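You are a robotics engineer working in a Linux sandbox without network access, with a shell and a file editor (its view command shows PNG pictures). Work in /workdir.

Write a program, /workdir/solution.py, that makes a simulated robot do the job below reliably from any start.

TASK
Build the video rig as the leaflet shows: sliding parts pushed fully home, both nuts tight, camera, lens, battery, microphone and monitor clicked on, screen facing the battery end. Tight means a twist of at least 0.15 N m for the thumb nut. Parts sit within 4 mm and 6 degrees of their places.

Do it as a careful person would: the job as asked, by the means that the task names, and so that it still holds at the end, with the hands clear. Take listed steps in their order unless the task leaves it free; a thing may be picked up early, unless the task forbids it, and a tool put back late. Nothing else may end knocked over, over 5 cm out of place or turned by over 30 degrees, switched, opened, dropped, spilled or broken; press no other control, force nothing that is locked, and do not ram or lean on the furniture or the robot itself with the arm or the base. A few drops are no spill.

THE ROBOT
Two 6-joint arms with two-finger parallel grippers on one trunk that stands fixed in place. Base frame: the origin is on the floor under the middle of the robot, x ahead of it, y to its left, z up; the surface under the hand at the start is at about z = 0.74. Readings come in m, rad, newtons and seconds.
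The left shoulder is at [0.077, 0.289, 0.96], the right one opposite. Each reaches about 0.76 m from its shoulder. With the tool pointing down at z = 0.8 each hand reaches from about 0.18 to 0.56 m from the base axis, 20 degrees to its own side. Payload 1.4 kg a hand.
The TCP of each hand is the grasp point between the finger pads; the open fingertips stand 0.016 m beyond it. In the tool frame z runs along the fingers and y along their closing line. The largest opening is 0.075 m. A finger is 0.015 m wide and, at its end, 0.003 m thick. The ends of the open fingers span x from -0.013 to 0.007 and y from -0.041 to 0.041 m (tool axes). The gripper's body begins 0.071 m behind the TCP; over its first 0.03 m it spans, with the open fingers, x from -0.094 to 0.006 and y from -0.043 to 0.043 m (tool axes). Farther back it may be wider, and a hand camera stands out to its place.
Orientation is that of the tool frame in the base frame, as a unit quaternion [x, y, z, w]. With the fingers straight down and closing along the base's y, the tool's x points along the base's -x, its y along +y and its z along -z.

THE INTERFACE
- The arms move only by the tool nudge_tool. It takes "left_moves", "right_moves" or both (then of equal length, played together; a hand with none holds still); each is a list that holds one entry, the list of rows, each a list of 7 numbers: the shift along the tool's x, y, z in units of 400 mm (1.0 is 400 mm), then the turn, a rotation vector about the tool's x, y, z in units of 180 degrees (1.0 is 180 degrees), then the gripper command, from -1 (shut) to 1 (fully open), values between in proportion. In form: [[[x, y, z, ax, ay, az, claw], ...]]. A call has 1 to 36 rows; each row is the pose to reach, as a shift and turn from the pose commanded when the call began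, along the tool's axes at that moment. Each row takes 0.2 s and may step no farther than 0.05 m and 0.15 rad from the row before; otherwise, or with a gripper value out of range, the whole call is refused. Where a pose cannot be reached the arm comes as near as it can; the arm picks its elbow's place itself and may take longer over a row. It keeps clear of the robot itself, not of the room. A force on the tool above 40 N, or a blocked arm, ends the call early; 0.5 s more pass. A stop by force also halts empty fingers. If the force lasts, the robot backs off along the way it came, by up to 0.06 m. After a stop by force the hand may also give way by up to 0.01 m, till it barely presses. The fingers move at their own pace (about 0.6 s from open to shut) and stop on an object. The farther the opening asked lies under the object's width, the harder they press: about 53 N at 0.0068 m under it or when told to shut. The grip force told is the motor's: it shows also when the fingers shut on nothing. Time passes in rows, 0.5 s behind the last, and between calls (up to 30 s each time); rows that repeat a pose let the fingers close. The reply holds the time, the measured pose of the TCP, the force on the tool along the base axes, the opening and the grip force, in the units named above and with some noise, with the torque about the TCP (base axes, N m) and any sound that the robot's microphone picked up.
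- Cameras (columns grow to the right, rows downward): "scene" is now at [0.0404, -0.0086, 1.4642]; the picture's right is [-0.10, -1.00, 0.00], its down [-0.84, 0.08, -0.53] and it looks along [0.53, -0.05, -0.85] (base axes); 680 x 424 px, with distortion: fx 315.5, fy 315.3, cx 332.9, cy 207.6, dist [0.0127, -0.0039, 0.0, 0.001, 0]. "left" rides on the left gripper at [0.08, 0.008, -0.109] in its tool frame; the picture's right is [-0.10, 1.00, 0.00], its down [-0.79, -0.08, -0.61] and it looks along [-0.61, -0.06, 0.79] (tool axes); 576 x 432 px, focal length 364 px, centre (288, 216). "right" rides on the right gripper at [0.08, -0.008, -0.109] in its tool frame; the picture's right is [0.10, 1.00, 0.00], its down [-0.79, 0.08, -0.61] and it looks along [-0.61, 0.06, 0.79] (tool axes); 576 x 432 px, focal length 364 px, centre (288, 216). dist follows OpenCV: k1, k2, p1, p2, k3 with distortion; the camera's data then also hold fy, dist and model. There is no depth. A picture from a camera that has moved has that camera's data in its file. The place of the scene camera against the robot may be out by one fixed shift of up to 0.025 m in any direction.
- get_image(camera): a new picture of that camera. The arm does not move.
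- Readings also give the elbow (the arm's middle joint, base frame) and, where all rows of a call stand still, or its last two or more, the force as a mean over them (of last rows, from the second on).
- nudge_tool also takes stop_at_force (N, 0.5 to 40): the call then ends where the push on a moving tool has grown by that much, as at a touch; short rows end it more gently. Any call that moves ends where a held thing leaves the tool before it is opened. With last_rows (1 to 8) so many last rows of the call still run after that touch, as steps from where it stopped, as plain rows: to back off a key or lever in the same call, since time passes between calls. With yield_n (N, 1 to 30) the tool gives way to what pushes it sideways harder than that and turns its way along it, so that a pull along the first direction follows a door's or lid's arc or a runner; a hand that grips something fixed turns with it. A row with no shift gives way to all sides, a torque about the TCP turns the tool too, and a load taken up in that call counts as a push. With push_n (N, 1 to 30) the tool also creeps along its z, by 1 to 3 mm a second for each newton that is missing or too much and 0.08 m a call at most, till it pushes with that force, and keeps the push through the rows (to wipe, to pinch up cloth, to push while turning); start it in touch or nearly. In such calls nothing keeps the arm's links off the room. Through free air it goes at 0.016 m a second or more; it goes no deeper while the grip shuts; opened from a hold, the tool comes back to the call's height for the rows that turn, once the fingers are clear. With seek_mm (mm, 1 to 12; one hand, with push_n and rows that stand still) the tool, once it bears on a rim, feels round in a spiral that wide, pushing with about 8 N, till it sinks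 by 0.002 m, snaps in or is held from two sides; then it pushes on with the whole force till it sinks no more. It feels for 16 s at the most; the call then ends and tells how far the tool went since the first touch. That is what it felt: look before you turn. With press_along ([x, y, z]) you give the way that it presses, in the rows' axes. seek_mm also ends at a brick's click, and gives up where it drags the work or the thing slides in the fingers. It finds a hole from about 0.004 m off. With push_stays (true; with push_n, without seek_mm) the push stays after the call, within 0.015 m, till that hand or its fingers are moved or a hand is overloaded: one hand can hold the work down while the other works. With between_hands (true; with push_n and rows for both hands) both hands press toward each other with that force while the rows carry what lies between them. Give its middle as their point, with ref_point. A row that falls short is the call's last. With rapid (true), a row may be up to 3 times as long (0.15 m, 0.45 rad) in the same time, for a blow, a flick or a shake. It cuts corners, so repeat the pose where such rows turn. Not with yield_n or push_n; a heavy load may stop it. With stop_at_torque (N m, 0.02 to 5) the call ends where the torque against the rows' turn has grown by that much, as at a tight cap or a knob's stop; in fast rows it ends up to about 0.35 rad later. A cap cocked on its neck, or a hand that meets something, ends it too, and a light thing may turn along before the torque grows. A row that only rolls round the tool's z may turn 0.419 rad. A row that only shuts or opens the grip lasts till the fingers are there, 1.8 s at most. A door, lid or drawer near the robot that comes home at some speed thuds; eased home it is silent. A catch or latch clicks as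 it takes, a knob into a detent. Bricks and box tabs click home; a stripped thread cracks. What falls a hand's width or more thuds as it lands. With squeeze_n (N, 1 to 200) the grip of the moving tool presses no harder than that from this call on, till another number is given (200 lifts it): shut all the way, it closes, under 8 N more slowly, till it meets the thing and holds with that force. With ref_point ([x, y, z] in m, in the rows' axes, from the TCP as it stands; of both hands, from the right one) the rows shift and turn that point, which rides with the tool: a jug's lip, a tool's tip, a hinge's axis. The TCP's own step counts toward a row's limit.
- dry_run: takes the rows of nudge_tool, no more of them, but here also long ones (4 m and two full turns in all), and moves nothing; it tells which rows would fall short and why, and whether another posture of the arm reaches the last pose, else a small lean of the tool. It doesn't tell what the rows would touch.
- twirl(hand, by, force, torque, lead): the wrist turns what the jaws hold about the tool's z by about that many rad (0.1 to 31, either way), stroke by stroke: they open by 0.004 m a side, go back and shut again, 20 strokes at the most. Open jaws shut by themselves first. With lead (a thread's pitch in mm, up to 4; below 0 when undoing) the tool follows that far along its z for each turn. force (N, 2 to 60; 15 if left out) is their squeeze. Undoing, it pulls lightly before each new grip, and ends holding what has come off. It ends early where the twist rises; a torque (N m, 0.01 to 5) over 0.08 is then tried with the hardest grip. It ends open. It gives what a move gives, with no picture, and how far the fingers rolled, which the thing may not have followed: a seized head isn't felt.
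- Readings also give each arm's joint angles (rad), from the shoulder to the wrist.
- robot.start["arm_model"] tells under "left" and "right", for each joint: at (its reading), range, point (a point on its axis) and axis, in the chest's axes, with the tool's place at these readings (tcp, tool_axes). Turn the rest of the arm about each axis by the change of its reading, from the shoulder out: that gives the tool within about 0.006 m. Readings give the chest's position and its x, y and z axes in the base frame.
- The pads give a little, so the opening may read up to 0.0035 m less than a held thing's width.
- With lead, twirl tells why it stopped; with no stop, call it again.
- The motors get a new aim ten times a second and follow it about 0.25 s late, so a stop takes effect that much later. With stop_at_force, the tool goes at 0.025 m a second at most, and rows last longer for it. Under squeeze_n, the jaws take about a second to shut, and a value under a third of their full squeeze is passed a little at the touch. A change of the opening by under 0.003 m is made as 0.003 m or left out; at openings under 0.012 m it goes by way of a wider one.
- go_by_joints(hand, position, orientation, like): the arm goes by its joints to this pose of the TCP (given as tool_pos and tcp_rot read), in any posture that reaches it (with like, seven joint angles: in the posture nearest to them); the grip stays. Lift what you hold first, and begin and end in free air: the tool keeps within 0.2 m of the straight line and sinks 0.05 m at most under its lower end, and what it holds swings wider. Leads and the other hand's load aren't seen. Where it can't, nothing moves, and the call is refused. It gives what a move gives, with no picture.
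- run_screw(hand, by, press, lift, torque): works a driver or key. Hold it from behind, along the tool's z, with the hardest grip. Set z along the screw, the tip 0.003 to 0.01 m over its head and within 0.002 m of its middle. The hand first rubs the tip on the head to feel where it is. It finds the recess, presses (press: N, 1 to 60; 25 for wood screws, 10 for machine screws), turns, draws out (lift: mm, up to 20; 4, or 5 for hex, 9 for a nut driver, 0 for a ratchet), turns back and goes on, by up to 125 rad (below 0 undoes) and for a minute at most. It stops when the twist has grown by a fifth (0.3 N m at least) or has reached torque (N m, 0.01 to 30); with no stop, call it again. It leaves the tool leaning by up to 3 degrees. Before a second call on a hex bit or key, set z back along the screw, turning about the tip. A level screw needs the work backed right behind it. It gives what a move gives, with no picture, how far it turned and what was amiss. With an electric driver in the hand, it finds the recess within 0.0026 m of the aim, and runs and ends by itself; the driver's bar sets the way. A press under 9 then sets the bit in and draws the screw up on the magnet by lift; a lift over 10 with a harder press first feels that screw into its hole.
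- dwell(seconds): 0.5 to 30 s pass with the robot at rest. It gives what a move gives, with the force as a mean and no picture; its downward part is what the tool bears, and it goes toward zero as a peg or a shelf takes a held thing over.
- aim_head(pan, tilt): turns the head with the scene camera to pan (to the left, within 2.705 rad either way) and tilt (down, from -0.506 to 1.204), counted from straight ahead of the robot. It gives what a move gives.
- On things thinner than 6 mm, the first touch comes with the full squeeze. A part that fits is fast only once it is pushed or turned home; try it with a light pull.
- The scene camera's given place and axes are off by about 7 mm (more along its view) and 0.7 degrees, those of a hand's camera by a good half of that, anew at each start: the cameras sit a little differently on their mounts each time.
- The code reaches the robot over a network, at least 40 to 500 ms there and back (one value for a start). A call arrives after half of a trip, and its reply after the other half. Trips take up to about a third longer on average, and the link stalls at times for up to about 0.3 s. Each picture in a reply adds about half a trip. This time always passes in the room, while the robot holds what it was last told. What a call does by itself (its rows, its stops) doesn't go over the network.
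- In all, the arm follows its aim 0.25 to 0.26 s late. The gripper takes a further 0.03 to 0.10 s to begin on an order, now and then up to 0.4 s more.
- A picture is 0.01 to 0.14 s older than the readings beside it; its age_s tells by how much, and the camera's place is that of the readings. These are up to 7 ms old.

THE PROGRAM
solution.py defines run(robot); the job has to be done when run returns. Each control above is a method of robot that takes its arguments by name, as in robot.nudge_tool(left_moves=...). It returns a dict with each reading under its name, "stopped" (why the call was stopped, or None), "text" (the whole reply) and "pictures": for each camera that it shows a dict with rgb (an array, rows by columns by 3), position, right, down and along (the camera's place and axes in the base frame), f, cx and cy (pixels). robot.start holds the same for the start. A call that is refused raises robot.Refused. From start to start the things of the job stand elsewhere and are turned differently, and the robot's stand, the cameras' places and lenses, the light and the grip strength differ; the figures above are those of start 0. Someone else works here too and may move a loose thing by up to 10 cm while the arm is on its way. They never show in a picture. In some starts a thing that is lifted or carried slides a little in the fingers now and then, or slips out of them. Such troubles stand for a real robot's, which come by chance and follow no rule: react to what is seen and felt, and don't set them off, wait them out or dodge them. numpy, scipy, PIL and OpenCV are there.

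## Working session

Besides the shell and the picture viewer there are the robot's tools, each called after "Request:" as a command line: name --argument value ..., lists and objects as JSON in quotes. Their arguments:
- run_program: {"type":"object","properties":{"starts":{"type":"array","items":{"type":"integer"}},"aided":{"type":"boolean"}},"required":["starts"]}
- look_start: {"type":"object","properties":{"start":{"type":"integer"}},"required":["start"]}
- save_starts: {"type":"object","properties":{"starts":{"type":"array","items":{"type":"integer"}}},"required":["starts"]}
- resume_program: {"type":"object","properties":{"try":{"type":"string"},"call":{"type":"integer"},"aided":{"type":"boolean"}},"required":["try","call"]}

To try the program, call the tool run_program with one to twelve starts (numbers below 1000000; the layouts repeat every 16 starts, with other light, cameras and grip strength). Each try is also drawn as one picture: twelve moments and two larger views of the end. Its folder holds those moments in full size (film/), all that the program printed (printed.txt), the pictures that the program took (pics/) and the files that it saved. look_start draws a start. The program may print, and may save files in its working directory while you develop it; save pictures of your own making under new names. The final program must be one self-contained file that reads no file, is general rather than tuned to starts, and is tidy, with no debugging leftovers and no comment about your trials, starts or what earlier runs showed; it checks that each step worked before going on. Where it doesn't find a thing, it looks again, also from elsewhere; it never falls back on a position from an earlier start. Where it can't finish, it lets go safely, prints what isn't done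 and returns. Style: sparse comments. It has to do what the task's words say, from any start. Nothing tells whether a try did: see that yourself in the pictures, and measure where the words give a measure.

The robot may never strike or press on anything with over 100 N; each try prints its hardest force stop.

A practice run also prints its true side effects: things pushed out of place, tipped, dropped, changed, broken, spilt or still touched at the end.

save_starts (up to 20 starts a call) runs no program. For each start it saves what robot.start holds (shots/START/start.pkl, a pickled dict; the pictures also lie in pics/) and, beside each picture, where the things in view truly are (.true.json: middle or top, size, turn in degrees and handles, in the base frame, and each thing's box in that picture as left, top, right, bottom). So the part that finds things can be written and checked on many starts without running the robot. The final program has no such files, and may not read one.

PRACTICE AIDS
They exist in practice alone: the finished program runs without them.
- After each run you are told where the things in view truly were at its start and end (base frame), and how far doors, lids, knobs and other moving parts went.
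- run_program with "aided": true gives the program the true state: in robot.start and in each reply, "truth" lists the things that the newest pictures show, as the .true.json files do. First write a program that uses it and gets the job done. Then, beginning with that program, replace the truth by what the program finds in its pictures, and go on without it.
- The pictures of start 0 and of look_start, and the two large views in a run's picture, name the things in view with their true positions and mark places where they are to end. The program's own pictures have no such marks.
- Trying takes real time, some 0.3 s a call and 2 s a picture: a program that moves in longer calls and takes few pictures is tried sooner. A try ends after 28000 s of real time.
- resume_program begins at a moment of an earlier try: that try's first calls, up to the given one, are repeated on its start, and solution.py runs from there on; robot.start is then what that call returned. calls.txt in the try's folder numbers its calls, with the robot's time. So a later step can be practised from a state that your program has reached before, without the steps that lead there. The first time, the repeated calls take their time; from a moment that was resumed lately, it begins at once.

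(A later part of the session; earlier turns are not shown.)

```bash
cd /workdir/dev; cat plan.py grasps.py
```

```text
import collections
from scipy.spatial import cKDTree
from grasps import *

# The stances in which parts are put down, where not only upright.
STEADY = {'camera': [0, 1, 2, 3, 4], 'monitor': [0, 1, 2, 3], 'battery': [0, 1, 2, 3, 4], 'mic': [1, 2, 3],
          'nut': [0, 2]}
LIFT = 0.035
GRID = np.stack(np.meshgrid(np.arange(0.21, 0.56, 0.01), np.arange(-0.56, 0.6, 0.01)), -1).reshape(-1, 2)
# How far these points of the table lie outside the zone that each hand reaches well.
REMOTE = np.array([np.maximum(np.abs(np.hypot(*(GRID - root(side)[:2]).T) - 0.34) - 0.09, 0) for side in SIDE])
Leg = collections.namedtuple('Leg', 'cost thing arm grasp place', defaults=[None] * 3)


def outline(bodies):
    """Points that cover the bodies as seen from above."""
    points = np.vstack([apply(M, model.skin)[:, :2] for model, M in bodies] + [np.full((1, 2), 9)])
    return np.unique(np.round(points / 0.006), axis=0) * 0.006


def built(B, steps=STEPS):
    return [(MODELS['base'], B)] + [(MODELS[s.name], B @ s.place) for s in steps]


def lanes(B, steps=STEPS):
    """The rig with the room that its sliding parts need."""
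    return built(B) + [(MODELS[s.name], B @ s.at(depth)) for s in steps if s.way is X
                       for depth in np.arange(-0.015, s.depth, 0.02)]


def strain(arm, poses, least=0.03):
    """A cost for tool poses that grows toward the end of the arm's reach."""
    room = arm.solve(poses)[1]
    return np.where(room > least, 6 * np.maximum(0.15 - room, 0) + 5 * (room < 0.03), np.inf)


def fitting_cost(arm, B, step, grasps, least):
    """What it costs to put the part on with each grasp, for one or many poses of the base."""
    cost = np.full(B.shape[:-2] + (len(grasps),), np.inf)
    for k, g in enumerate(grasps):
        if g.turn is not None:
            poses = [shift(z=0.008) @ step.at(-0.015), step.place @ step.twist]
            cost[..., k] = strain(arm, B[..., None, :, :] @ (np.array(poses) @ g.turn @ g.G), least).max(-1)
    return cost


class Planner(Mover):
    """Chooses grasps, and places where a part is put down to be gripped anew."""

    def placements(self, thing, keep_out, stances=None):
        """Poses in which the part could be put down, with what they cost."""
        cradled = thing.name in ('rod', 'filter')
        found = [(M, 0.5) for M in self.slots(thing) * (cradled and not stances)]
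        taken = cKDTree(np.vstack([outline(self.bodies(thing)), keep_out]))
        free, spots = np.minimum(taken.query(GRID)[0], self.margin(GRID) - 0.01), []
        for remote, count in ((REMOTE[0], 4), (REMOTE[1], 8), (REMOTE.max(0), 15)):
            worth = np.minimum(free - thing.model.radius, 0.05) - 0.5 * remote + 0.01 * free
            worth[(free < 0.03) | (remote > 0.15)] = -1
            while len(spots) < count and worth.max() > -1:
                spots.append(GRID[worth.argmax()])
                worth[np.linalg.norm(GRID - spots[-1], axis=1) < (0.08 if count < 15 else 0.04)] = -1
        tried = [sum(np.hypot(*p - M[:2, 3]) < 0.06 for M in thing.visited) for p in spots]
        stances = stances or [STANCES[thing.name][k] for k in STEADY.get(thing.name, [0])]
        for S, yaw in itertools.product(stances, np.arange(16) * PI / 8):
            shape = thin(outline([(thing.model, pose(rz(yaw)) @ S)])[:-1], 60)
            points = np.reshape(spots, (-1, 1, 2)) + shape
            room = np.minimum(taken.query(points)[0], self.margin(points)).min(1, initial=1)
            found += [(on_table(*p, yaw) @ S, 2 * cradled + 8 * max(0.05 - r, 0) + visits)
                      for p, r, visits in zip(spots, room, tried) if r > 0.018]
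        return found

    def towings(self, thing):
        """Poses to which the part could be drawn over the table."""
        found = []
        for R in TWELVE * thing.portable:
            for distance in (0.02, 0.04, 0.06, 0.08):
                M = shift(*distance * R[0]) @ thing.M
                balls = skin_balls(thing.model, M)
                if body_distance(balls, self.bodies(thing)) < 0.01:
                    break
                found += [(M, 1 - 10 * distance)] * int(self.margin(balls[:, :2]).min() > 0.01)
        return found

    def touched(self, balls, thing):
        return [t for t in self.things if t is not thing and body_distance(balls, [(t.model, t.M)]) < (
            -0.0005 if t.name == thing.name + ' rest' else 0.004)]

    def in_the_way(self, arm, thing, T, grasp, rig=(), margin=0.002):
        """The things that keep the open hand from this pose, or None if the robot or the rig to come does."""
        poses = np.array([T, T @ shift(z=-0.02), T @ shift(z=-0.045), shift(z=LIFT) @ T])
        (qs, room), opening = arm.solve(poses), grasp.opening
        if room.min() < 0 or min(self.clearance(arm, q, [], opening, table=False) for q in qs) < margin:
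            return None
        eye, balls = (poses[2] @ arm.mount)[:3, 3], np.vstack([arm.balls(q, opening) for q in qs])
        if STAND.cast(eye, apply(T, [(0, 0, 0.01)]) - 0.005 * X - eye)[0][0] < 1 or body_distance(balls, rig) < 0.015:
            return None
        hand, own = hand_shape(arm.side, round(1000 * opening)), [(thing.model, inv(grasp.entry))]
        for back in (0.045, 0.065, 0.085):
            if body_distance(placed(shift(z=-back), hand), own) < 0.011:
                balls = np.vstack([balls, placed(T @ shift(z=-back - 0.02), hand)])
        return self.touched(balls, thing)

    def in_the_lane(self, arm, thing, step, grasp):
        """The things that keep the hand from putting the part on, or None if the arm or the rig does."""
        poses = self.site @ np.array([step.at(depth) for depth in np.linspace(step.held, -0.015, 5)])
        qs, rig = arm.solve(poses @ grasp.turn @ grasp.G)[0], built(self.site, STEPS[:STEPS.index(step)])
        if min(self.clearance(arm, q, rig, grasp.width + more) for q in qs[::4] for more in (-0.004, 0.006)) < 0.0005:
            return None
        if step.name == 'lens' and not self.brace_for(arm, qs[0], self.site):
            return None
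        if step is not self.step:
            return []
        balls = np.vstack([arm.balls(q, grasp.opening) for q in qs] + [skin_balls(thing.model, M) for M in poses])
        return [t for t in self.touched(balls, thing) if t.loose]

    def brace_for(self, arm, q, B):
        """A tool pose in which the other arm can hold the base down while this one pushes from these joint angles."""
        other, rig = self.other(arm), built(B, STEPS[:5])
        poses = B @ np.array([g.G for g in BRACES])
        costs = np.maximum(strain(other, poses), strain(other, poses @ shift(z=-0.05))) + [g.cost for g in BRACES]
        # The robot keeps the commanded poses apart, and these lie far beyond the soft arms.
        pushing = np.vstack([arm.balls(q + arm.yield_to(q, force * B[:3, 0], 0 * Z), 0.06) for force in (0, 20, 40)])
        best, least = None, np.inf
        for k in np.argsort(costs):
            if costs[k] >= least:
                break
            joints = other.solve(shift(z=0.005) @ poses[k])[0]
            balls, pressing = (other.balls(joints + other.yield_to(joints, -force * Z, 0.016 * Z), 0.001)
                               for force in (0, 25))
            room = min(min(arm_distance(b, pushing), stand_distance(b) + 0.01) for b in (balls, pressing))
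            free = min(body_distance(balls, rig + [(t.model, t.M) for t in self.things if t.loose and arm.held]),
                       table_distance(balls) - 0.008, leaflet_distance(balls, self.leaflet) - 0.015)
            if room > 0.012 and free > 0.002 and costs[k] + 30 * max(0.05 - room, 0) < least:
                best, least = BRACES[k], costs[k] + 30 * max(0.05 - room, 0)
        return best

    def plan(self, thing, step, keep_out, waiting=()):
        """The first leg of a part's cheapest way onto the rig. If other things wait for it, it is only put aside."""
        options = [(arm, g) for arm in self.arms for g in usable(thing.name, arm.side)]
        tows = np.array([g.tows for _, g in options])
        nearby = [(thing.M, np.inf)] + (self.towings(thing) if tows.any() else [])
        places, putting = (np.array(a) for a in zip(*nearby, *self.placements(thing, keep_out)))
        gripping, fitting = [], []
        for arm in self.arms:
            grasps = usable(thing.name, arm.side)
            T, cost = places[:, None] @ np.array([g.G for g in grasps]), np.array([g.cost for g in grasps])
            T[0] = thing.M @ np.array([g.entry for g in grasps])
            low = np.zeros(T.shape[:2])
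            for k, g in enumerate(grasps):
                balls = hand_shape(arm.side, round(1000 * g.opening))
                rows, index = np.unique(T[:, k, 2].round(5), axis=0, return_inverse=True)
                low[:, k] = ((rows[:, :3] @ balls[:, :3].T - balls[:, 3] * 1.4).min(1) + rows[:, 3])[index]
            wrist, tilt = T[..., 2, 3] - T[..., 2, :3] @ HAND - TABLE, 1 + T[..., 2, 2]
            ok = (low > TABLE + 0.0012) & (tilt < 0.8) & (wrist > 0.11)
            c = np.where(ok, 0.8 * tilt + 4 * np.maximum(tilt - 0.5, 0) + 100 * np.maximum(0.135 - wrist, 0), np.inf)
            c[ok] += np.maximum(strain(arm, T[ok]), strain(arm, shift(z=LIFT) @ T[ok]))
            gripping.append(c + cost / 2)
            fitting.append(fitting_cost(arm, self.site, step, grasps, 0) + cost / 2)
        gripping, fitting = np.hstack(gripping), np.hstack(fitting)
        failures = np.array([1.5 * thing.failed.count((arm.side, g.G.tobytes())) for arm, g in options])
        gripping[0] += failures
        square = failures + [np.inf if g.skewed or g.tows else 0 for _, g in options]
        putting = np.where((np.arange(len(places)) < len(nearby))[:, None] == tows, 1 + putting[:, None], np.inf)
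        checked, rig = {}, built(self.site, STEPS[:STEPS.index(step)]) * (step is not self.step)
        while True:
            to_go, legs = fitting, []
            for _ in range(4):
                onward = gripping + square + to_go
                through = gripping + putting + onward.min(1)[:, None]
                legs.append((through.min(0), through.argmin(0), onward.argmin(1)))
                to_go = np.minimum(fitting, legs[-1][0])
            total = gripping[0] + (legs[-1][0] if waiting else to_go)
            k = total.argmin()
            if not np.isfinite(total[k]):
                return Leg(np.inf, thing)
            path = [(0, k)]
            for cost, place, pick in legs[::-1]:
                if cost[k] < fitting[k] or waiting and len(path) == 1:
                    path += [(place[k], k), (place[k], pick[place[k]])]
                    k = path[-1][1]
            for p, k in [leg for leg in path + [(-1, k)] if leg not in checked]:
                arm, g = options[k]
                costs, tight = fitting if p < 0 else gripping[p], False
                if p < 0:
                    found = self.in_the_lane(arm, thing, step, g)
                else:
                    grip = arm, thing, places[p] @ (g.G if p else g.entry), g, rig if p or not waiting else ()
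                    found = self.in_the_way(*grip, 0.018 if p else 0.01)
                    if found is None and p < len(nearby):
                        found, tight = self.in_the_way(*grip), True
                checked[p, k] = found
                if found != [] or tight:
                    loose = found is not None and all(p <= 0 and t.portable and t not in waiting for t in found)
                    costs[k] += 4 * len(found) + 3 * tight if loose else np.inf
                    break
            else:
                self.path = [(p, *options[k], places[p]) for p, k in path]
                (arm, g), found = options[path[0][1]], checked[path[0]] or checked[-1, path[-1][1]]
                if not found:
                    return Leg(total.min(), thing, arm, g, places[path[1][0]] if len(path) > 1 else None)
                hand = placed(thing.M @ g.entry, hand_shape(arm.side, round(1000 * g.opening)))[:, :2]
                leg = self.put_aside(found[0], np.vstack([keep_out, hand]), (*waiting, thing))
                if leg.arm:
                    return leg._replace(cost=total.min())
                if checked[path[0]]:
                    gripping[path[0]] = np.inf
                else:
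                    fitting[path[-1][1]] = np.inf

    def step_for(self, thing):
        return next(s for s in STEPS if s.name == thing.name and s not in self.done)

    def put_aside(self, thing, keep_out, waiting):
        return self.plan(thing, self.step_for(thing), np.vstack([keep_out, outline([(thing.model, thing.M)])]), waiting)
from motion import *


class Grasp:
    """A tool pose in a part's frame. Those that put the part on the rig have its turn there."""

    def __init__(self, G, width, cost=0.0, spare=18, turn=None, entry=None):
        self.G, self.width, self.cost, self.turn = G, width / 1000, cost, turn
        self.opening = min((width + spare) / 1000, FULL)
        # A skewed grasp begins at another pose: the fingers swing the part into line, or swivel around the filter.
        self.skewed, self.entry = entry is not None, G if entry is None else entry
        # The dearest grasps are too weak to lift the part, and only tow it over the table.
        self.tows = cost > 5


def tool_at(tip, closing, approach):
    """The tool pose with the middle between its fingertips at this point, given in mm."""
    R = np.column_stack([np.cross(closing, approach), closing, approach])
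    return pose(R, (np.array(tip) - R @ (-1.5, 0, 16)) / 1000)


def fan(points, closing, width, angles, reach=0, cost=0.0, spare=18, around=None, skew=0):
    """Grasps from many sides of the closing line, with the fingertips so far past each point."""
    grasps, around = [], (-Z if abs(closing[2]) < 0.99 else -X) if around is None else around
    for point, angle, sign in itertools.product(points, np.radians(angles), (1, -1)):
        approach = rexp(closing * angle) @ around
        G = tool_at(point + reach * approach, sign * closing, approach)
        for lean in np.radians(np.unique(pm(skew))):
            R = rexp(np.cross(closing, approach) * lean)
            entry = tool_at(point + reach * R @ approach, sign * R @ closing, R @ approach) if skew else None
            grasps.append(Grasp(G, width, cost, spare, entry=entry))
    return grasps


def final(tip, closing, width, cameras, turns=(np.eye(3),), cost=0.0, spare=14, tilts=(0,)):
    """Grasps from above with the hand's camera on one of these sides, for each turn that leaves the part the same."""
    return [Grasp(pose(turn.T) @ tool_at(tip, closing * np.sign(np.cross(closing, -Z) @ camera),
                                         rexp(closing * np.radians(tilt)) @ -Z),
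                  width, cost + abs(tilt) / 80, spare, pose(turn))
            for camera in cameras for turn in turns for tilt in tilts]


def rolled(points, width, rolls, angles, reach, cost, spare=14):
    """Grasps from around a cylinder that lies along x."""
    return [g for a in np.radians(rolls) for g in fan(points, rx(a) @ Y, width, angles, reach, cost, spare, rx(a) @ -Z)]


def tab(tilts):
    return final((0, 0, 83), X, 7.2, [Y, -Y], BOTH, tilts=tilts)


ROUND, STEEP, TILTS = np.arange(0, 360, 15), np.arange(-45, 46, 7.5), (0, -12, 12, -24, 24)
BOTH, TWELVE = (np.eye(3), rz(PI)), [rz(k * PI / 6) for k in range(12)]
GRASPS = {
    'rod': final((25, 0, -5.5), Y, 15, [-X], BOTH) + fan([(0, 0, -5)], Y, 15, STEEP, spare=14)
    + rolled([(-76, 0, 0), (76, 0, 0)], 15, (-30, -15, 0, 15, 30), (0,), 8, 1.5),
    'lens': final((-46, 0, -11), Y, 48.4, [-X]) + final((-32, 0, -11), Y, 48.4, [X], cost=0.2)
    + final((-46, 0, -6), Y, 48.4, [-X], [rx(a) for a in (-0.45, -0.25, 0.25, 0.45)], 0.6)
    + fan([(-35, 0, 0)], Y, 48.4, ROUND, 11) + rolled([(-35, 0, 0)], 48.4, (-21, -14, 14, 21), (0,), 6, 0.6, 11)
    + rolled([(11, 0, 0)], 21.5, STEEP[::2], (0,), 9, 3)
    + rolled([(11, 0, 0)], 21.5, (-57, -51, 51, 57), (0,), 6, 3.5, 12),
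    'focus': final((0, 0, -8), X, 24.8, [Y, -Y], tilts=TILTS[:3])
    + fan([(0, -8, -8), (0, 18, -8)], X, 24.8, STEEP, cost=0.1)
    + fan([(0, 0, 3), (0, 22, 3)], X, 24.8, STEEP[::2], 3, 2.0, 24, skew=14),
    'matte': final((-4, 0, 83), X, 40, [Y, -Y], tilts=TILTS)
    + fan([(-4, 0, 66), (-4, -22, 72), (-4, 22, 72)], X, 40, STEEP)
    + fan([(-4, 0, 88)], X, 40, STEEP[::2], 16, 2.0, 35, skew=14)
    + fan([(-4, 0, 90)], X, 40, STEEP[::2], 16, 3.0, 35, skew=28),
    'filter': tab(range(-36, 37, 6))
    + [Grasp(g.G, 7.2, 2.5 + abs(first - last) / 80, 14, g.turn, entry.G) for first in range(-60, 61, 6)
       for last in TILTS[1:] if first != last for entry, g in zip(tab([first]), tab([last]))]
    + [g for s in (1, -1) for g in fan([(1.6 * s, 0, 87)], Y, 32, STEEP, cost=0.5, around=s * X)],
    'plate': final((0, 0, 2), Y, 44, [X, -X], tilts=TILTS)
    + fan([(0, 0, 2.5), (-20, 0, 2.5), (20, 0, 2.5)], Y, 44, STEEP, cost=0.1)
    + fan([(68, 0, 10.5)], X, 12, STEEP, cost=1.5) + fan([(-68, 0, 10.5)], X, 20, STEEP, cost=1.5),
    'battery': final((0, 0, 30), Y, 56, [X, -X], BOTH, tilts=TILTS) + final((0, 0, 35), X, 32, [Y, -Y], BOTH, 0.4)
    + final((4, 0, 42), Y, 56, [X], BOTH, 0.3)
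    + fan([(0, 0, 30), (0, 0, 40)], Y, 56, ROUND, 12) + fan([(0, 0, 30)], X, 32, ROUND, 8)
    + fan([(0, 0, 30)], Z, 60, ROUND, 10, 0.2),
    'camera': final((0, 0, 35), Y, 58, [X, -X], spare=17) + fan([(0, 0, 38)], Y, 58, ROUND, 6)
    + fan([(0, 0, 35), (-8, 0, 35), (8, 0, 35)], Z, 70, ROUND, 2, 1.0)
    + fan([(-25, 0, 83), (25, 0, 83)], X, 5.7, ROUND, 7, 6),
    'mic': final((0, 0, 6), Y, 30, [X, -X], tilts=TILTS) + fan([(0, 0, 7)], X, 30, ROUND, 8, 0.2)
    + rolled([(26, 0, 36.3)], 19.8, ROUND, (-30, -15, 0, 15, 30), 5, 0.33)
    + rolled([(26, 0, 36.3)], 19.8, ROUND, (-30, -15, 0, 15, 30), 9, 0.2)
    + rolled([(-42, 0, 36.3)], 28.8, ROUND, (-34, 0, 34), 9, 1.5),
    'monitor': final((0, 0, 42), X, 16, [Y, -Y], tilts=TILTS) + fan([(0, 0, 41)], X, 16, ROUND, 2)
    + fan([(-6, 0, 5), (8, 0, 2)], Y, 30, ROUND, cost=0.3)
    + fan([(-3, -16, 41), (-3, 16, 41), (-3, -25, 41), (-3, 25, 41)], Z, 54, STEEP * 1.5, cost=0.3, spare=16),
    'nut': [g for R in TWELVE for g in final((0, 0, 5), R @ Y, 22, [R @ X], TWELVE)]
    + [g for R in TWELVE[:6] for g in fan([(0, 0, 10)], R @ Y, 22, ROUND, 6)]
    + [g for R in TWELVE[:6] for g in fan([(0, 0, 12)], R @ Y, 22, (-68, -53, 53, 68), 5, 0.5)],
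}


def pokes(tip, approaches, cost=0.0, rolls=4):
    """Poses of the shut fingers with their tips at a point, from these directions and with any roll."""
    return [Grasp(tool_at(tip, rexp(a * roll) @ unit(np.cross(a, X)), a), 0, cost + 2 * (1 + a[2]), 0, np.eye(4))
            for a in approaches for roll in np.arange(rolls) * 2 * PI / rolls]


def prods(name, tip, tilts, leans=(0,), cost=0.0):
    """Pokes that just touch the front of a sliding part near a point, best with the flat of a finger."""
    found, own, hand = [], [(MODELS[name], np.eye(4))], hand_shape('left', 0)
    for g in pokes(tip, [rx(lean) @ ry(-tilt) @ -Z for tilt in tilts for lean in leans], cost, 12):
        poses = (shift(-back) @ g.G for back in np.arange(0, 0.012, 0.0005))
        G = next((G for G in poses if body_distance(placed(G, hand), own) > 0), g.G)
        if body_distance(placed(G, hand[hand[:, 2] < -0.02]), own) > 0.002 and G is not g.G:
            found.append(Grasp(G, 0, g.cost + 0.5 * abs(G[0, 0]), 0, np.eye(4)))
    return found


# Grasps with which a part that is on the rig is brought the rest of its way, where not those that put it on.
ONWARD = {'rod': final((-5, 0, -5.5), Y, 15, [-X, X], spare=12)
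          + final((-50, 0, -5.5), Y, 15, [-X, X], cost=0.3, spare=12)
          + prods('rod', (-100, 0, -7), (0, 0.12, 0.25, 0.4, 0.55), (-0.5, -0.25, 0, 0.25, 0.5), 0.5),
          'focus': prods('focus', (-12.4, 0, 2), (0, 0.17, 0.3), (-0.2, 0, 0.2))
          + prods('focus', (-12.4, 17, 5), (0.1, 0.2, 0.3), (-0.75, -0.9, -1.05), 1)
          + prods('focus', (-12.4, -47, 2), (0.2, 0.3, 0.4), (0.2, 0.35, 0.5, 0.65), 3),
          'matte': prods('matte', (-24, 0, 8), (0.12, 0.25, 0.4, 0.55), (-0.5, -0.25, 0, 0.25, 0.5))
          + final((-4, 0, 83), X, 40, [Y, -Y], cost=1, tilts=TILTS),
          'nut': final((0, 0, 5), Y, 22, [X], spare=18)}
TONGUE = final((43, 0, 47), X, 10.6, [Y, -Y], spare=24, tilts=TILTS)
BRACES = [g for a, out in itertools.product((0.8, 0.5, 0.2), (0.8, 0, 1.5)) for s in (1, -1)
          for g in pokes((73, 54 * s, 13.5), [rz(s * out) @ ry(a) @ -Z])]


@functools.cache
def usable(name, side):
    """The grasps in which the hand can come in and shut without touching the part elsewhere."""
    own = [(MODELS[name], np.eye(4))]

    def fits(g):
        shut, wide = (hand_shape(side, round(1000 * w)) for w in (g.width + 0.003, g.opening))
        poses = [(g.entry @ shift(z=-back), wide) for back in (0, 0.012, 0.03)] + [(g.G, shut)]
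        return all(body_distance(placed(M, balls), own) > 0.0004 for M, balls in poses)

    return [g for g in GRASPS[name] if fits(g)]


class Step:
    """A part's place on the rig, the way it goes there, how far, its leading point and what takes it. In mm."""

    def __init__(self, name, place, way, depth, lead, host, force, held=None):
        self.name, self.place, self.way, self.depth = name, shift(*np.array(place) / 1000), way, depth / 1000
        self.lead, self.host, self.force, self.held = np.array(lead) / 1000, host, force, (held or depth) / 1000
        self.caught, self.twist = (-np.inf, pose(rz(-1.2))) if name == 'nut' else (0.004, np.eye(4))
        self.solids, self.clicks, self.mouth = at(SHAPES[name], *place), force > 20, apply(self.at(0), self.lead)

    def at(self, depth):
        return shift(*self.way * (depth - self.depth)) @ self.place


STEPS = [Step('rod', (-112.5, 30, 31.1), X, 65, (100, 0, 0), 'base', 11, 42),
         Step('rod', (-112.5, -30, 31.1), X, 65, (100, 0, 0), 'base', 11, 42),
         Step('focus', (-89.9, 0, 31.1), X, 135, (12.4, 0, 0), 'rod', 12, 115),
         Step('camera', (-32.5, 0, 47), -Z, 6.5, (0, 0, 0), 'base', 37),
         Step('lens', (-78.7, 0, 87), X, 8.8, (10, 0, 0), 'camera', 37),
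         Step('matte', (-168.3, 0, 30.3), X, 60.2, (16, 0, 0), 'rod', 12),
         Step('battery', (43, 0, 46.7), -Z, 11.3, (0, 0, 0), 'base', 37),
         Step('filter', (-160.2, 0, 46.7), -Z, 79.5, (0, 0, 0), 'matte', 8),
         Step('plate', (-32.5, 0, 117.1), -Z, 17.5, (0, 0, 0), 'camera', 10),
         Step('nut', (-57.5, 0, 125.8), -Z, 8.8, (0, 0, 0), 'camera', 4, 2),
         Step('nut', (-7.5, 0, 125.8), -Z, 8.8, (0, 0, 0), 'camera', 4, 2),
         Step('mic', (-100.5, 0, 125.8), -Z, 8.8, (0, 0, 0), 'plate', 37),
         Step('monitor', (35.5, 0, 125.8), -Z, 8.8, (0, 0, 0), 'plate', 37)]


@functools.cache
def rig_model(steps, base=True):
    """The parts of these steps in their places, as one model."""
    solids = SHAPES['base'] * base + [solid for step in steps for solid in step.solids]
    return Model(solids) if solids else None
```

```bash
cd /workdir/dev; cat job.py ground.py
```

```text
from build import *

PITCH, ROLL = 0.001, 0.14


def longest_stroke(arm, M, G):
    """The longest run of tool poses, a row apart, that turn a nut at M clockwise."""
    poses = np.array([M @ pose(rz(-ROLL * k)) @ G for k in range(65)])
    room = np.minimum(arm.solve(poses)[1], 0.3)
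    for count in range(19, 5, -1):
        runs = np.lib.stride_tricks.sliding_window_view(room, count).min(1)
        if runs.max() > max(0.006 * count, 0.05):
            return poses[runs.argmax():][:count]
    return poses[:0]


class Builder(Fitter):
    """Takes the leaflet's steps."""

    def __init__(self, robot):
        super().__init__(robot)
        self.caught, self.unsure = False, set()

    def release(self, arm, thing, step, B, opening):
        depth = min(self.depth(thing, step, B), step.depth)
        with contextlib.suppress(Trouble):
            self.push(arm, thing, step, B, depth - 0.008 * (not opening), 0)
        thing.ride(self.base, step.at(depth))
        self.let_go(arm, opening)
        arm.slide(self.away(arm, arm.tool, -arm.tool[:3, 2]), 0.01)

    @contextlib.contextmanager
    def braced(self, arm):
        """Holds the base down with the other hand's fingertips."""
        other, brace = self.other(arm), self.brace_for(arm, arm.q, self.base.M)
        if not brace:
            yield
            return
        arm.busy, other.opening = True, 0
        try:
            self.travel(other, self.base.M @ brace.G @ shift(z=-0.05), True)
            rig = self.see_rig(other.view(), self.rig())
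            B = rig.place if rig else self.base.M
            other.slide(B @ brace.G @ shift(z=-0.045))
            other.settle(shift(z=0.005) @ B @ brace.G, 0.002)
            other.lean(B @ brace.G, -4 * Z, 0.016 * Z)
            other.lean(other.tool, -23 * Z, 0.016 * Z, 6)
            dbg('  brace', twist_between(B @ brace.G, other.tool) * 1000, other.force @ B[:3, :3])
            yield
        finally:
            with contextlib.suppress(Trouble):
                arm.lean(arm.goal, 0 * Z, 0 * Z)
                if not other.parked:
                    other.lean(other.goal, 0 * Z, 0 * Z)
                    other.slide(self.away(other, other.tool, -other.tool[:3, 2]), 0.01)
                    self.park(other)
            arm.busy = False

    def click(self, arm, thing, step, B):
        """Pushes ever harder until the part clicks, and a little more."""
        with self.braced(arm) if step.way is X and not arm.clicked else contextlib.nullcontext():
            for force in range(7, step.force + 1, 3):
                self.push(arm, thing, step, B, step.depth, force, rows=2, wiggle=0.3)
                if arm.clicked:
                    break
            if arm.clicked and step.way is not X:
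                self.push(arm, thing, step, B, step.depth, max(force + 4, 16), rows=2, wiggle=0.3)
        if arm.held and not arm.clicked:
            raise Trouble(f'the {step.name} does not click')
        thing.fast = True

    def press_home(self, arm, thing, step, B):
        for force in np.linspace(3, step.force, 4):
            if self.push(arm, thing, step, B, step.depth, force, rows=2) > step.depth + 0.009:
                raise Trouble(f'the hand slides off the {step.name}')

    def screw(self, arm, thing, step, B, grasp):
        """Runs the nut down in strokes with a light grip, until it withstands a firm twist twice."""
        depth = self.depth(thing, step, self.base.M)
        stroke = longest_stroke(arm, B @ thing.offset, grasp.G)
        if not len(stroke):
            raise Trouble('the nut is out of reach')

        def stops(poses, squeeze, torque):
            here = np.argmin([gap(T, arm.goal)[1] for T in stroke])
            arm.grip(grasp.opening)
            arm.follow(stroke[here::-1], True)
            arm.correct(0.002)
            arm.grip(0, squeeze_n=squeeze)
            if abs(arm.width - grasp.width) > 0.005:
                raise Trouble('the grip on the nut failed')
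            try:
                arm.follow([*poses, poses[-1]], squeeze_n=squeeze, stop_at_torque=torque)
            except Trouble as trouble:
                dbg('  stroke', squeeze, round(depth * 1000, 1), round(arm.width * 1000, 1), arm.reply[arm.side + '_moment'], str(trouble)[15:150])
                return 'torque' in str(trouble) or squeeze < 50
            dbg('  stroke', squeeze, round(depth * 1000, 1), round(arm.width * 1000, 1), arm.reply[arm.side + '_moment'], round(arm.twist, 2), len(poses))
            return False

        def firm():
            return stops([M for pair in zip(stroke, stroke[1:9]) for M in line(*pair, 0.01, 0.05)], 200, 0.3)

        arm.settle(min(stroke, key=lambda T: gap(T, arm.goal)[1]))
        try:
            for _ in range(int(80 / ROLL / len(stroke))):
                if (stops(stroke[1:], 25, 0.18) or depth > step.depth + 0.0012) and firm() and firm():
                    thing.fast = True
                    break
                sink = PITCH * (len(stroke) - 2.5) * ROLL / (2 * PI)
                stroke, depth = shift(z=-sink * (depth < step.depth)) @ stroke, depth + sink
        finally:
            thing.ride(self.base, step.at(min(depth, step.depth)))
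            self.let_go(arm, grasp.opening)
        arm.slide(self.away(arm, arm.tool, Z), 0.01)

    def onward(self, thing, step):
        """The arm, grasp and tool pose with which to get at a part that is on the rig."""
        options = []
        for arm, g in itertools.product(self.arms, ONWARD.get(step.name) or GRASPS[step.name]):
            if g.turn is None:
                continue
            G = g.turn @ g.G
            cost = g.cost + sum(1 + (g is h) for a, h in thing.failed if a is arm and gap(g.G, h.G)[1] < 0.8)
            if step.name == 'nut':
                stroke = longest_stroke(arm, thing.M, G)
                G, cost = (inv(thing.M) @ stroke[0], cost + 40 / len(stroke)) if len(stroke) else (G, np.inf)
            first = shift(*-0.008 * step.way * (not g.width)) @ G
            T = np.array([arm.eased(thing.M @ first @ shift(z=-0.035)), thing.M @ first, self.base.M @ step.place @ G])
            qs, room = arm.solve(T)
            if room.min() > 0:
                free = min(self.clearance(arm, q, self.bodies(thing), g.width + 0.006) for q in qs)
                cost += strain(arm, T[1:]).max() + 0.1 * np.abs(qs[0] - arm.q).sum() + 100 * max(0.005 - free, 0)
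                options += [(cost, arm, g, first)] * bool(free > 0.0005 and np.isfinite(cost))
        if not options:
            raise Trouble(f'the {step.name} is out of reach')
        return min(options, key=lambda option: option[0])[1:]

    def push_on(self, thing, step):
        """Brings a part that is on the rig the rest of its way."""
        arm, g, G = self.onward(thing, step)
        dbg('push on', step.name, arm.side, g.width, G[:3, 2], G[:3, 0])
        thing.failed.append((arm, g))
        arm.opening = g.opening
        self.travel(arm, self.away(arm, thing.M @ G, -(thing.M @ G)[:3, 2]), True)
        B = self.see_fitted(arm, thing, step)
        if B is None:
            self.shortfall(thing, step)
            raise Trouble(f'the {step.name} does not show')
        if step.name == 'nut':
            self.screw(arm, thing, step, B, g)
            return arm
        arm.settle(B @ thing.offset @ G)
        arm.grip(0)
        arm.sound = None
        thing.ride(arm, inv(arm.tool) @ B @ thing.offset if g.width else inv(g.G))
        try:
            self.drive(arm, thing, step, B, step.depth)
            (self.click if step.clicks else self.press_home)(arm, thing, step, B)
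        finally:
            self.release(arm, thing, step, B, g.opening)
        return arm

    def fit(self, arm):
        """Puts the held part on the rig, as far as this grasp allows."""
        thing, step, arm.sound = arm.held, self.step, None
        B, safe = self.bring(arm, step), -0.006 if step.name == 'nut' else min(0.5 * step.held, 0.03) - 0.002
        try:
            B = self.enter(arm, step, B)
            if step.name != 'nut' and self.drive(arm, thing, step, B, step.held) < safe:
                raise Trouble(f'the {step.name} jams')
            if step.clicks:
                self.click(arm, thing, step, B)
            elif step.held == step.depth:
                self.push(arm, thing, step, B, step.depth, step.force)
        except Trouble:
            depth = max(self.depth(thing, step, B), 0)
            if not arm.clicked and self.push(arm, thing, step, B, -0.012, -2, rows=int(depth / 0.003) + 6) < safe:
                raise
            # What withstands that pull in its place is fast, though no click was heard.
            thing.fast = arm.clicked or step.clicks and depth > step.depth - 0.002
        self.release(arm, thing, step, B, arm.grasp.opening)

    def shortfall(self, thing, step, arm=None):
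        """How far a part on the rig is from home, seen by this hand or else from a better place."""
        for attempt in range(3):
            if self.see_fitted(arm if arm and not attempt else self.overlook(thing, step), thing, step) is not None:
                return step.depth - self.depth(thing, step, self.base.M)
        if not self.see_rig(self.overlook(thing, step).view(), self.rig(step)):
            raise Missing(self.base)
        self.done.pop(step, None)
        self.lay(thing, thing.M)
        thing.fast = False
        raise Missing(thing)

    def advance(self):
        """Does what comes next for the present step, and tells whether the step is done then."""
        step, things = self.step, self.all(self.step.name)
        thing = next((t for t in things if t.carrier is self.base and t not in self.done.values()), None)
        if thing:
            arm = self.push_on(thing, step)
        else:
            keep_out = outline(lanes(self.site, STEPS[STEPS.index(step):]))
            leg = min((self.plan(t, step, keep_out) for t in things if t.lying), key=lambda leg: leg.cost)
            arm, thing = leg.arm, leg.thing
            if not arm:
                thing.astray = True
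                raise Trouble(f'there is no way to take the {thing.name}')
            self.carry_out(leg, self.fit)
            if leg.place is not None or step.held < step.depth:
                return False
        thing.fast, arm.sound = thing.fast and arm.sound != 'pop', None
        if self.shortfall(thing, step, arm) > 0.0025 and self.shortfall(thing, step) > 0.003:
            raise Trouble(f'the {step.name} is not home')
        if (step.clicks or step.name == 'nut') and not thing.fast:
            raise Trouble(f'the {step.name} is not fast')
        thing.ride(self.base, step.place)
        self.done[step] = thing
        return True

    def review(self, **allowed):
        """Pushes the named sliding parts home again unless they are seen to be nearer to it than allowed."""
        for step, thing in [(s, self.done[s]) for s in STEPS if s.name in allowed]:
            def check():
                return allowed[step.name] and self.shortfall(thing, step) < allowed[step.name] or self.advance()

            self.step = step
            del self.done[step]
            self.unsure.add(step)
            with contextlib.suppress(Trouble, self.robot.Refused):
                self.persist(check, 2)
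                self.unsure.remove(step)
            thing.ride(self.base, step.place)
            self.done[step] = thing

    def refasten(self):
        """After a pop: presses on the parts that had clicked, until one clicks again."""
        steps = [step for step in STEPS[::-1] if step.clicks and step in self.done]
        for arm in self.arms:
            arm.popped, arm.sound = False, None
        for step in steps:
            self.step = step
            with contextlib.suppress(Trouble, self.robot.Refused):
                self.persist(lambda: self.push_on(self.done[step], step), 0)
            if any(arm.clicked for arm in self.arms):
                return
        self.unsure.update(steps)

    def persist(self, action, patience=12):
        """Repeats an action until it tells that it is done, and gets out of so many troubles on the way."""
        for thing in self.things:
            thing.trusted = False
        for _ in range(50):
            try:
                for arm in self.arms:
                    if self.caught and not arm.parked:
                        self.set_free(arm)
                self.caught = False
                for thing in self.things:
                    if thing.astray:
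                        self.search(thing)
                if action():
                    return
            except (Trouble, self.robot.Refused) as trouble:
                dbg('TROUBLE', trouble)
                patience, self.caught = patience - 1, True
                if patience < 0 or isinstance(trouble, Hopeless):
                    raise
        raise Trouble('it takes too many tries')

    def withdraw(self):
        """Lets go of whatever is held, low over the table, and takes the hands clear."""
        for arm in self.arms:
            for action in (self.set_free, self.lower, self.park):
                with contextlib.suppress(Trouble, self.robot.Refused):
                    if not arm.parked:
                        action(arm)

    def lower(self, arm):
        if arm.held:
            low = np.vstack([skin_balls(arm.held.model, arm.held.M), arm.balls(arm.q)])
            with contextlib.suppress(Trouble):
                arm.slide(shift(z=-min(table_distance(low), body_distance(low, self.bodies(arm.held), 0.3))) @ arm.tool)
            self.lay(arm.held, arm.held.M)
            self.let_go(arm, arm.grasp.opening)
            arm.slide(self.away(arm, arm.tool, Z))

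    def build(self):
        self.survey()
        dbg(self.mark('survey'))
        self.rate_sites()
        self.persist(self.make_room)
        dbg(self.mark('room'))
        for step in STEPS:
            self.step = step
            self.persist(self.advance)
            dbg(self.mark(step.name))
            if any(arm.popped for arm in self.arms):
                self.refasten()
            if step.name == 'focus':
                self.review(rod=0.0015, focus=0.0015)
            elif step.name == 'filter':
                self.review(rod=0.0015, matte=0.0015)
        self.review(rod=0, focus=0.0025, matte=0)
        dbg(self.mark('end'))


def run(robot):
    builder = Builder(robot)
    try:
        builder.build()
    except Exception as trouble:
        print(f'Stopped: {trouble}.')
    builder.withdraw()
    undone = [step.name for step in STEPS if step not in builder.done or step in builder.unsure]
    print('Not done: ' + ', '.join(undone) if undone else 'The rig is built.')
from skills import *

SITES = np.array([[[on_table(x, y, yaw) for yaw in np.arange(36) * PI / 18] for y in np.arange(-0.24, 0.25, 0.02)]
                  for x in np.arange(0.24, 0.53, 0.02)])
LANE, FOOT = (cKDTree(outline(bodies)[:-1]) for bodies in (lanes(np.eye(4)), built(np.eye(4), [])))


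def strokes(A, B):
    turn = np.arccos(np.clip(np.sum(A[..., :2, 0] * B[..., :2, 0], -1), -1, 1))
    return np.hypot(np.linalg.norm((A - B)[..., :2, 3], axis=-1) / 0.055, turn / 0.55)


def nearness(shape, sites, thing):
    """How near a thing comes to a shape of the rig at each of these sites, as seen from above."""
    points = thin(outline([(thing.model, thing.M)])[:-1], 70)
    return shape.query((points - sites[:, None, :2, 3]) @ sites[:, :2, :2], distance_upper_bound=0.1)[0].min(1)


class Preparer(Handler):
    """Gets the base to where the arms can build on it, with room around it."""

    def passing_cost(self, sites):
        """What it costs to pass a part from hand to hand by way of the table, with the rig at each of these sites."""
        shared = (REMOTE.max(0) < 0.12) & (np.round(100 * GRID) % 2 == 0).all(1)
        rests = cKDTree(outline([(t.model, t.M) for t in self.things if t.name in CRADLED]))
        free = LANE.query((GRID[shared] - sites[:, None, :2, 3]) @ sites[:, :2, :2], distance_upper_bound=0.15)[0]
        free = np.minimum(free, np.minimum(rests.query(GRID[shared])[0] + 0.01, self.margin(GRID[shared])))
        return 2.5 + 150 * np.maximum(0.08 - (free - 0.5 * REMOTE.max(0)[shared]).max(1), 0)

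    def fetching_cost(self, arm, name, grasps, passing):
        """What it roughly costs to get a part into these grasps. The filter can't go from hand to hand."""
        things = self.all(name)
        if name == 'filter' and things:
            T = np.array([[things[0].M @ pose(R) @ g.G for g in grasps + tab(range(-60, 61, 6))] for R in BOTH])
            costs = np.maximum(strain(arm, T), strain(arm, shift(z=LIFT) @ T)).min(0, initial=30)
            return np.minimum(costs[:len(grasps)], costs.min() + 3)
        above = [pose(R @ DOWN, t.centre + 0.02 * Z) for R in TWELVE for t in things]
        own = all(t.centre[1] * SIDE[arm.side] > 0.05 for t in things) or np.isfinite(strain(arm, above)).any()
        return 0 if own else passing[:, None] + 10 * (name == 'rod')

    def reach_cost(self, sites):
        """What the room on the table and the arms' reach make the steps cost at each of these sites."""
        points = thin(LANE.data, 150) @ sites[:, :2, :2].transpose(0, 2, 1) + sites[:, None, :2, 3]
        foot = thin(FOOT.data, 60) @ sites[:, :2, :2].transpose(0, 2, 1) + sites[:, None, :2, 3]
        room = np.minimum(self.margin(foot).min(1), self.margin(points, False).min(1))
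        room = np.minimum(room, points[..., 0].min(1) - 0.15)
        total, passing = np.where(room > 0.02, 30 * np.maximum(0.07 - room, 0), np.inf), self.passing_cost(sites)
        for step in STEPS:
            i, costs = np.flatnonzero(np.isfinite(total)), []
            grasps = [g for g in GRASPS[step.name] if g.turn is not None and g.turn[0, 0] > 0.99 and not g.skewed]
            for arm in self.arms:
                cost = fitting_cost(arm, sites[i], step, grasps, 0.04) + [g.cost for g in grasps]
                cost = (cost + self.fetching_cost(arm, step.name, grasps, passing[i])).min(1)
                if step.name == 'lens':
                    cost += strain(self.other(arm), sites[i, None] @ np.array([g.G for g in BRACES[:24]])).min(1)
                    outward = sites[i, :2, 3] - 0.12 * sites[i, :2, 0] - (0.06, 0.3 * SIDE[arm.side])
                    cost += np.where(np.sum(outward * sites[i, :2, 0], 1) < -0.08, np.inf, 0)
                costs.append(cost)
            total[i] += np.min(costs, 0)
            if step.name == 'nut':
                poses = sites[i, None] @ np.array([step.at(-0.01) @ g.turn @ g.G for g in grasps])
                rolls = np.max([np.sum(arm.solve(poses)[1] > 0.14, 1) for arm in self.arms], 0)
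                total[i] += np.where(rolls > 2, 0.4 * np.maximum(6 - rolls, 0), np.inf)
        return total

    def choose_site(self):
        """The best site, the base's way there, and the things that are in the way."""
        here, things = self.base.M, [t for t in self.things if t.loose]
        sites, costs = np.vstack([[here], self.sites]), np.r_[self.reach_cost(here[None]), self.site_costs]
        costs[1:] += 0.8 + 0.6 * strokes(here, self.sites)
        spare, blocks = np.r_[0, np.full(len(self.sites), 0.01)], {}
        for thing in things:
            towers = thing.centre[2] > TABLE + 0.04 and not thing.portable
            room = nearness(LANE, sites, thing) - spare - 0.045 * towers
            blocks[thing] = (room < 0.02) & thing.portable
            if thing.portable:
                costs += 1.2 * blocks[thing]
            elif thing.name == 'lens rest':
                costs += 1.5 * (room < 0.005) + 20 * (nearness(FOOT, sites, thing) < spare)
            else:
                costs += 20 * (room < 0.008) + 40 * np.maximum(0.03 - room, 0)
        best = np.inf, None
        for k in np.argsort(costs):
            if costs[k] >= best[0]:
                break
            way = np.array(line(here, sites[k], 0.015, 0.12))
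            met = [t for t in things if k and nearness(FOOT, way, t).min() < (0.016 if t.portable else 0.007)]
            cost = costs[k] + sum(1.2 if t.portable else 20 for t in met if not blocks[t][k])
            if cost < best[0]:
                hindering = [t for t in things if t.portable and (blocks[t][k] or t in met)]
                best = cost, sites[k], way[:len(way) * bool(k)], hindering
        if best[1] is None:
            raise Trouble('there is no place to build the rig')
        dbg('site', round(best[0], 1), round(costs[0], 1), *(np.r_[M[:2, 3] * 1000, np.degrees(yaw_of(M))].round() for M in (here, best[1])), [t.name for t in best[3]])
        return best[1:]

    def drag(self, goal):
        """Grips the base by its tongue, takes some of its weight and draws it to the goal."""
        base = self.base

        def cost(arm, g):
            poses = np.array([shift(z=LIFT) @ base.M, base.M, goal, shift(z=LIFT) @ goal]) @ g.G
            blocked = any(self.in_the_way(arm, base, T, g) != [] for T in poses[1:3])
            return g.cost + 2 * strain(arm, poses).max() + 9 * blocked + base.failed.count((arm, g))

        arm, grasp = min(itertools.product(self.arms, TONGUE), key=lambda option: cost(*option))
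        base.failed.append((arm, grasp))
        B, tips = self.take_hold(arm, base, grasp), 0.01 * Z
        motion = unit(np.r_[(goal - B)[:2, 3], 0, 0, 0, 0.1 * yaw_of(goal @ inv(B))])
        wrench, limits = motion * [11, 11, 0, 0, 0, 0.8] + [0, 0, 15, 0, 0, 0], np.array([24, 24, 15, 0, 0, 1.4])
        try:
            arm.lean(B @ inv(arm.seat), 15 * Z, tips)
            for M in line(B, goal, 0.007, 0.08) + [goal] * 8:
                T = M @ inv(arm.seat)
                arm.lean(T, wrench, tips)
                lag = np.r_[apply(T, tips) - apply(arm.tool, tips), rlog(T[:3, :3] @ arm.tool[:3, :3].T)]
                lag[:2] += FLEX * wrench[:2]
                dbg('  drag', wrench[[0, 1, 5]], lag * 1000, round(arm.width * 1000, 1))
                wrench = np.clip(wrench + lag * [150, 150, 0, 0, 0, 3], -limits, limits)
                there = M is goal and np.hypot(*lag[:2]) < 0.004 and abs(lag[5]) < 0.03
                if there or lag[2] < -0.009 or abs(arm.width - grasp.width) > 0.004:
                    break
        finally:
            self.let_go(arm, grasp.opening)
            self.lay(base, arm.tool @ arm.seat)
        arm.slide(self.away(arm, arm.tool, Z), 0.01)
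        base.failed.pop()
        self.inspect(arm, base)

    def make_room(self):
        """Does what comes next, and tells whether the building can begin."""
        self.site, way, things = self.choose_site()
        keep_out = outline(lanes(self.site) + [(self.base.model, M) for M in way])
        keep_out = np.vstack([keep_out + 0.015 * R[0, :2] for R in TWELVE[::2]])
        legs = [self.put_aside(thing, keep_out, [self.base]) for thing in things or self.cut_off()]
        if any(leg.arm for leg in legs):
            self.carry_out(min(legs, key=lambda leg: leg.cost))
        elif things:
            for thing in things:
                thing.stuck = True
        elif len(way):
            count = int(strokes(self.base.M, self.site)) + 1
            self.drag(between(self.base.M, self.site, 1 / count))
            self.site_costs += (count == 1) * np.maximum(1.5 - strokes(self.sites, self.site), 0.3)
        else:
            return True

    def cut_off(self):
        """The parts that the hands could hardly fetch once the rig stands."""
        keep_out = outline(lanes(self.site))
        legs = [self.plan(t, self.step_for(t), keep_out) for t in self.things if t.portable and not t.visited]
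        return [leg.thing for leg in legs if not leg.arm or 3 <= leg.grasp.cost < 5 and not leg.grasp.skewed]

    def rate_sites(self):
        """Rates all sites, and counts it against one if those next to it are worse."""
        costs = self.reach_cost(SITES.reshape(-1, 4, 4)).reshape(SITES.shape[:3])
        possible = np.isfinite(costs)
        around = np.array([np.roll(costs, way, axis)[possible] for way in (1, -1) for axis in range(3)])
        self.site, self.step, self.sites = self.base.M, None, SITES[possible]
        self.site_costs = costs[possible] + 0.4 * np.clip(around - costs[possible], 0, 4).mean(0)
```

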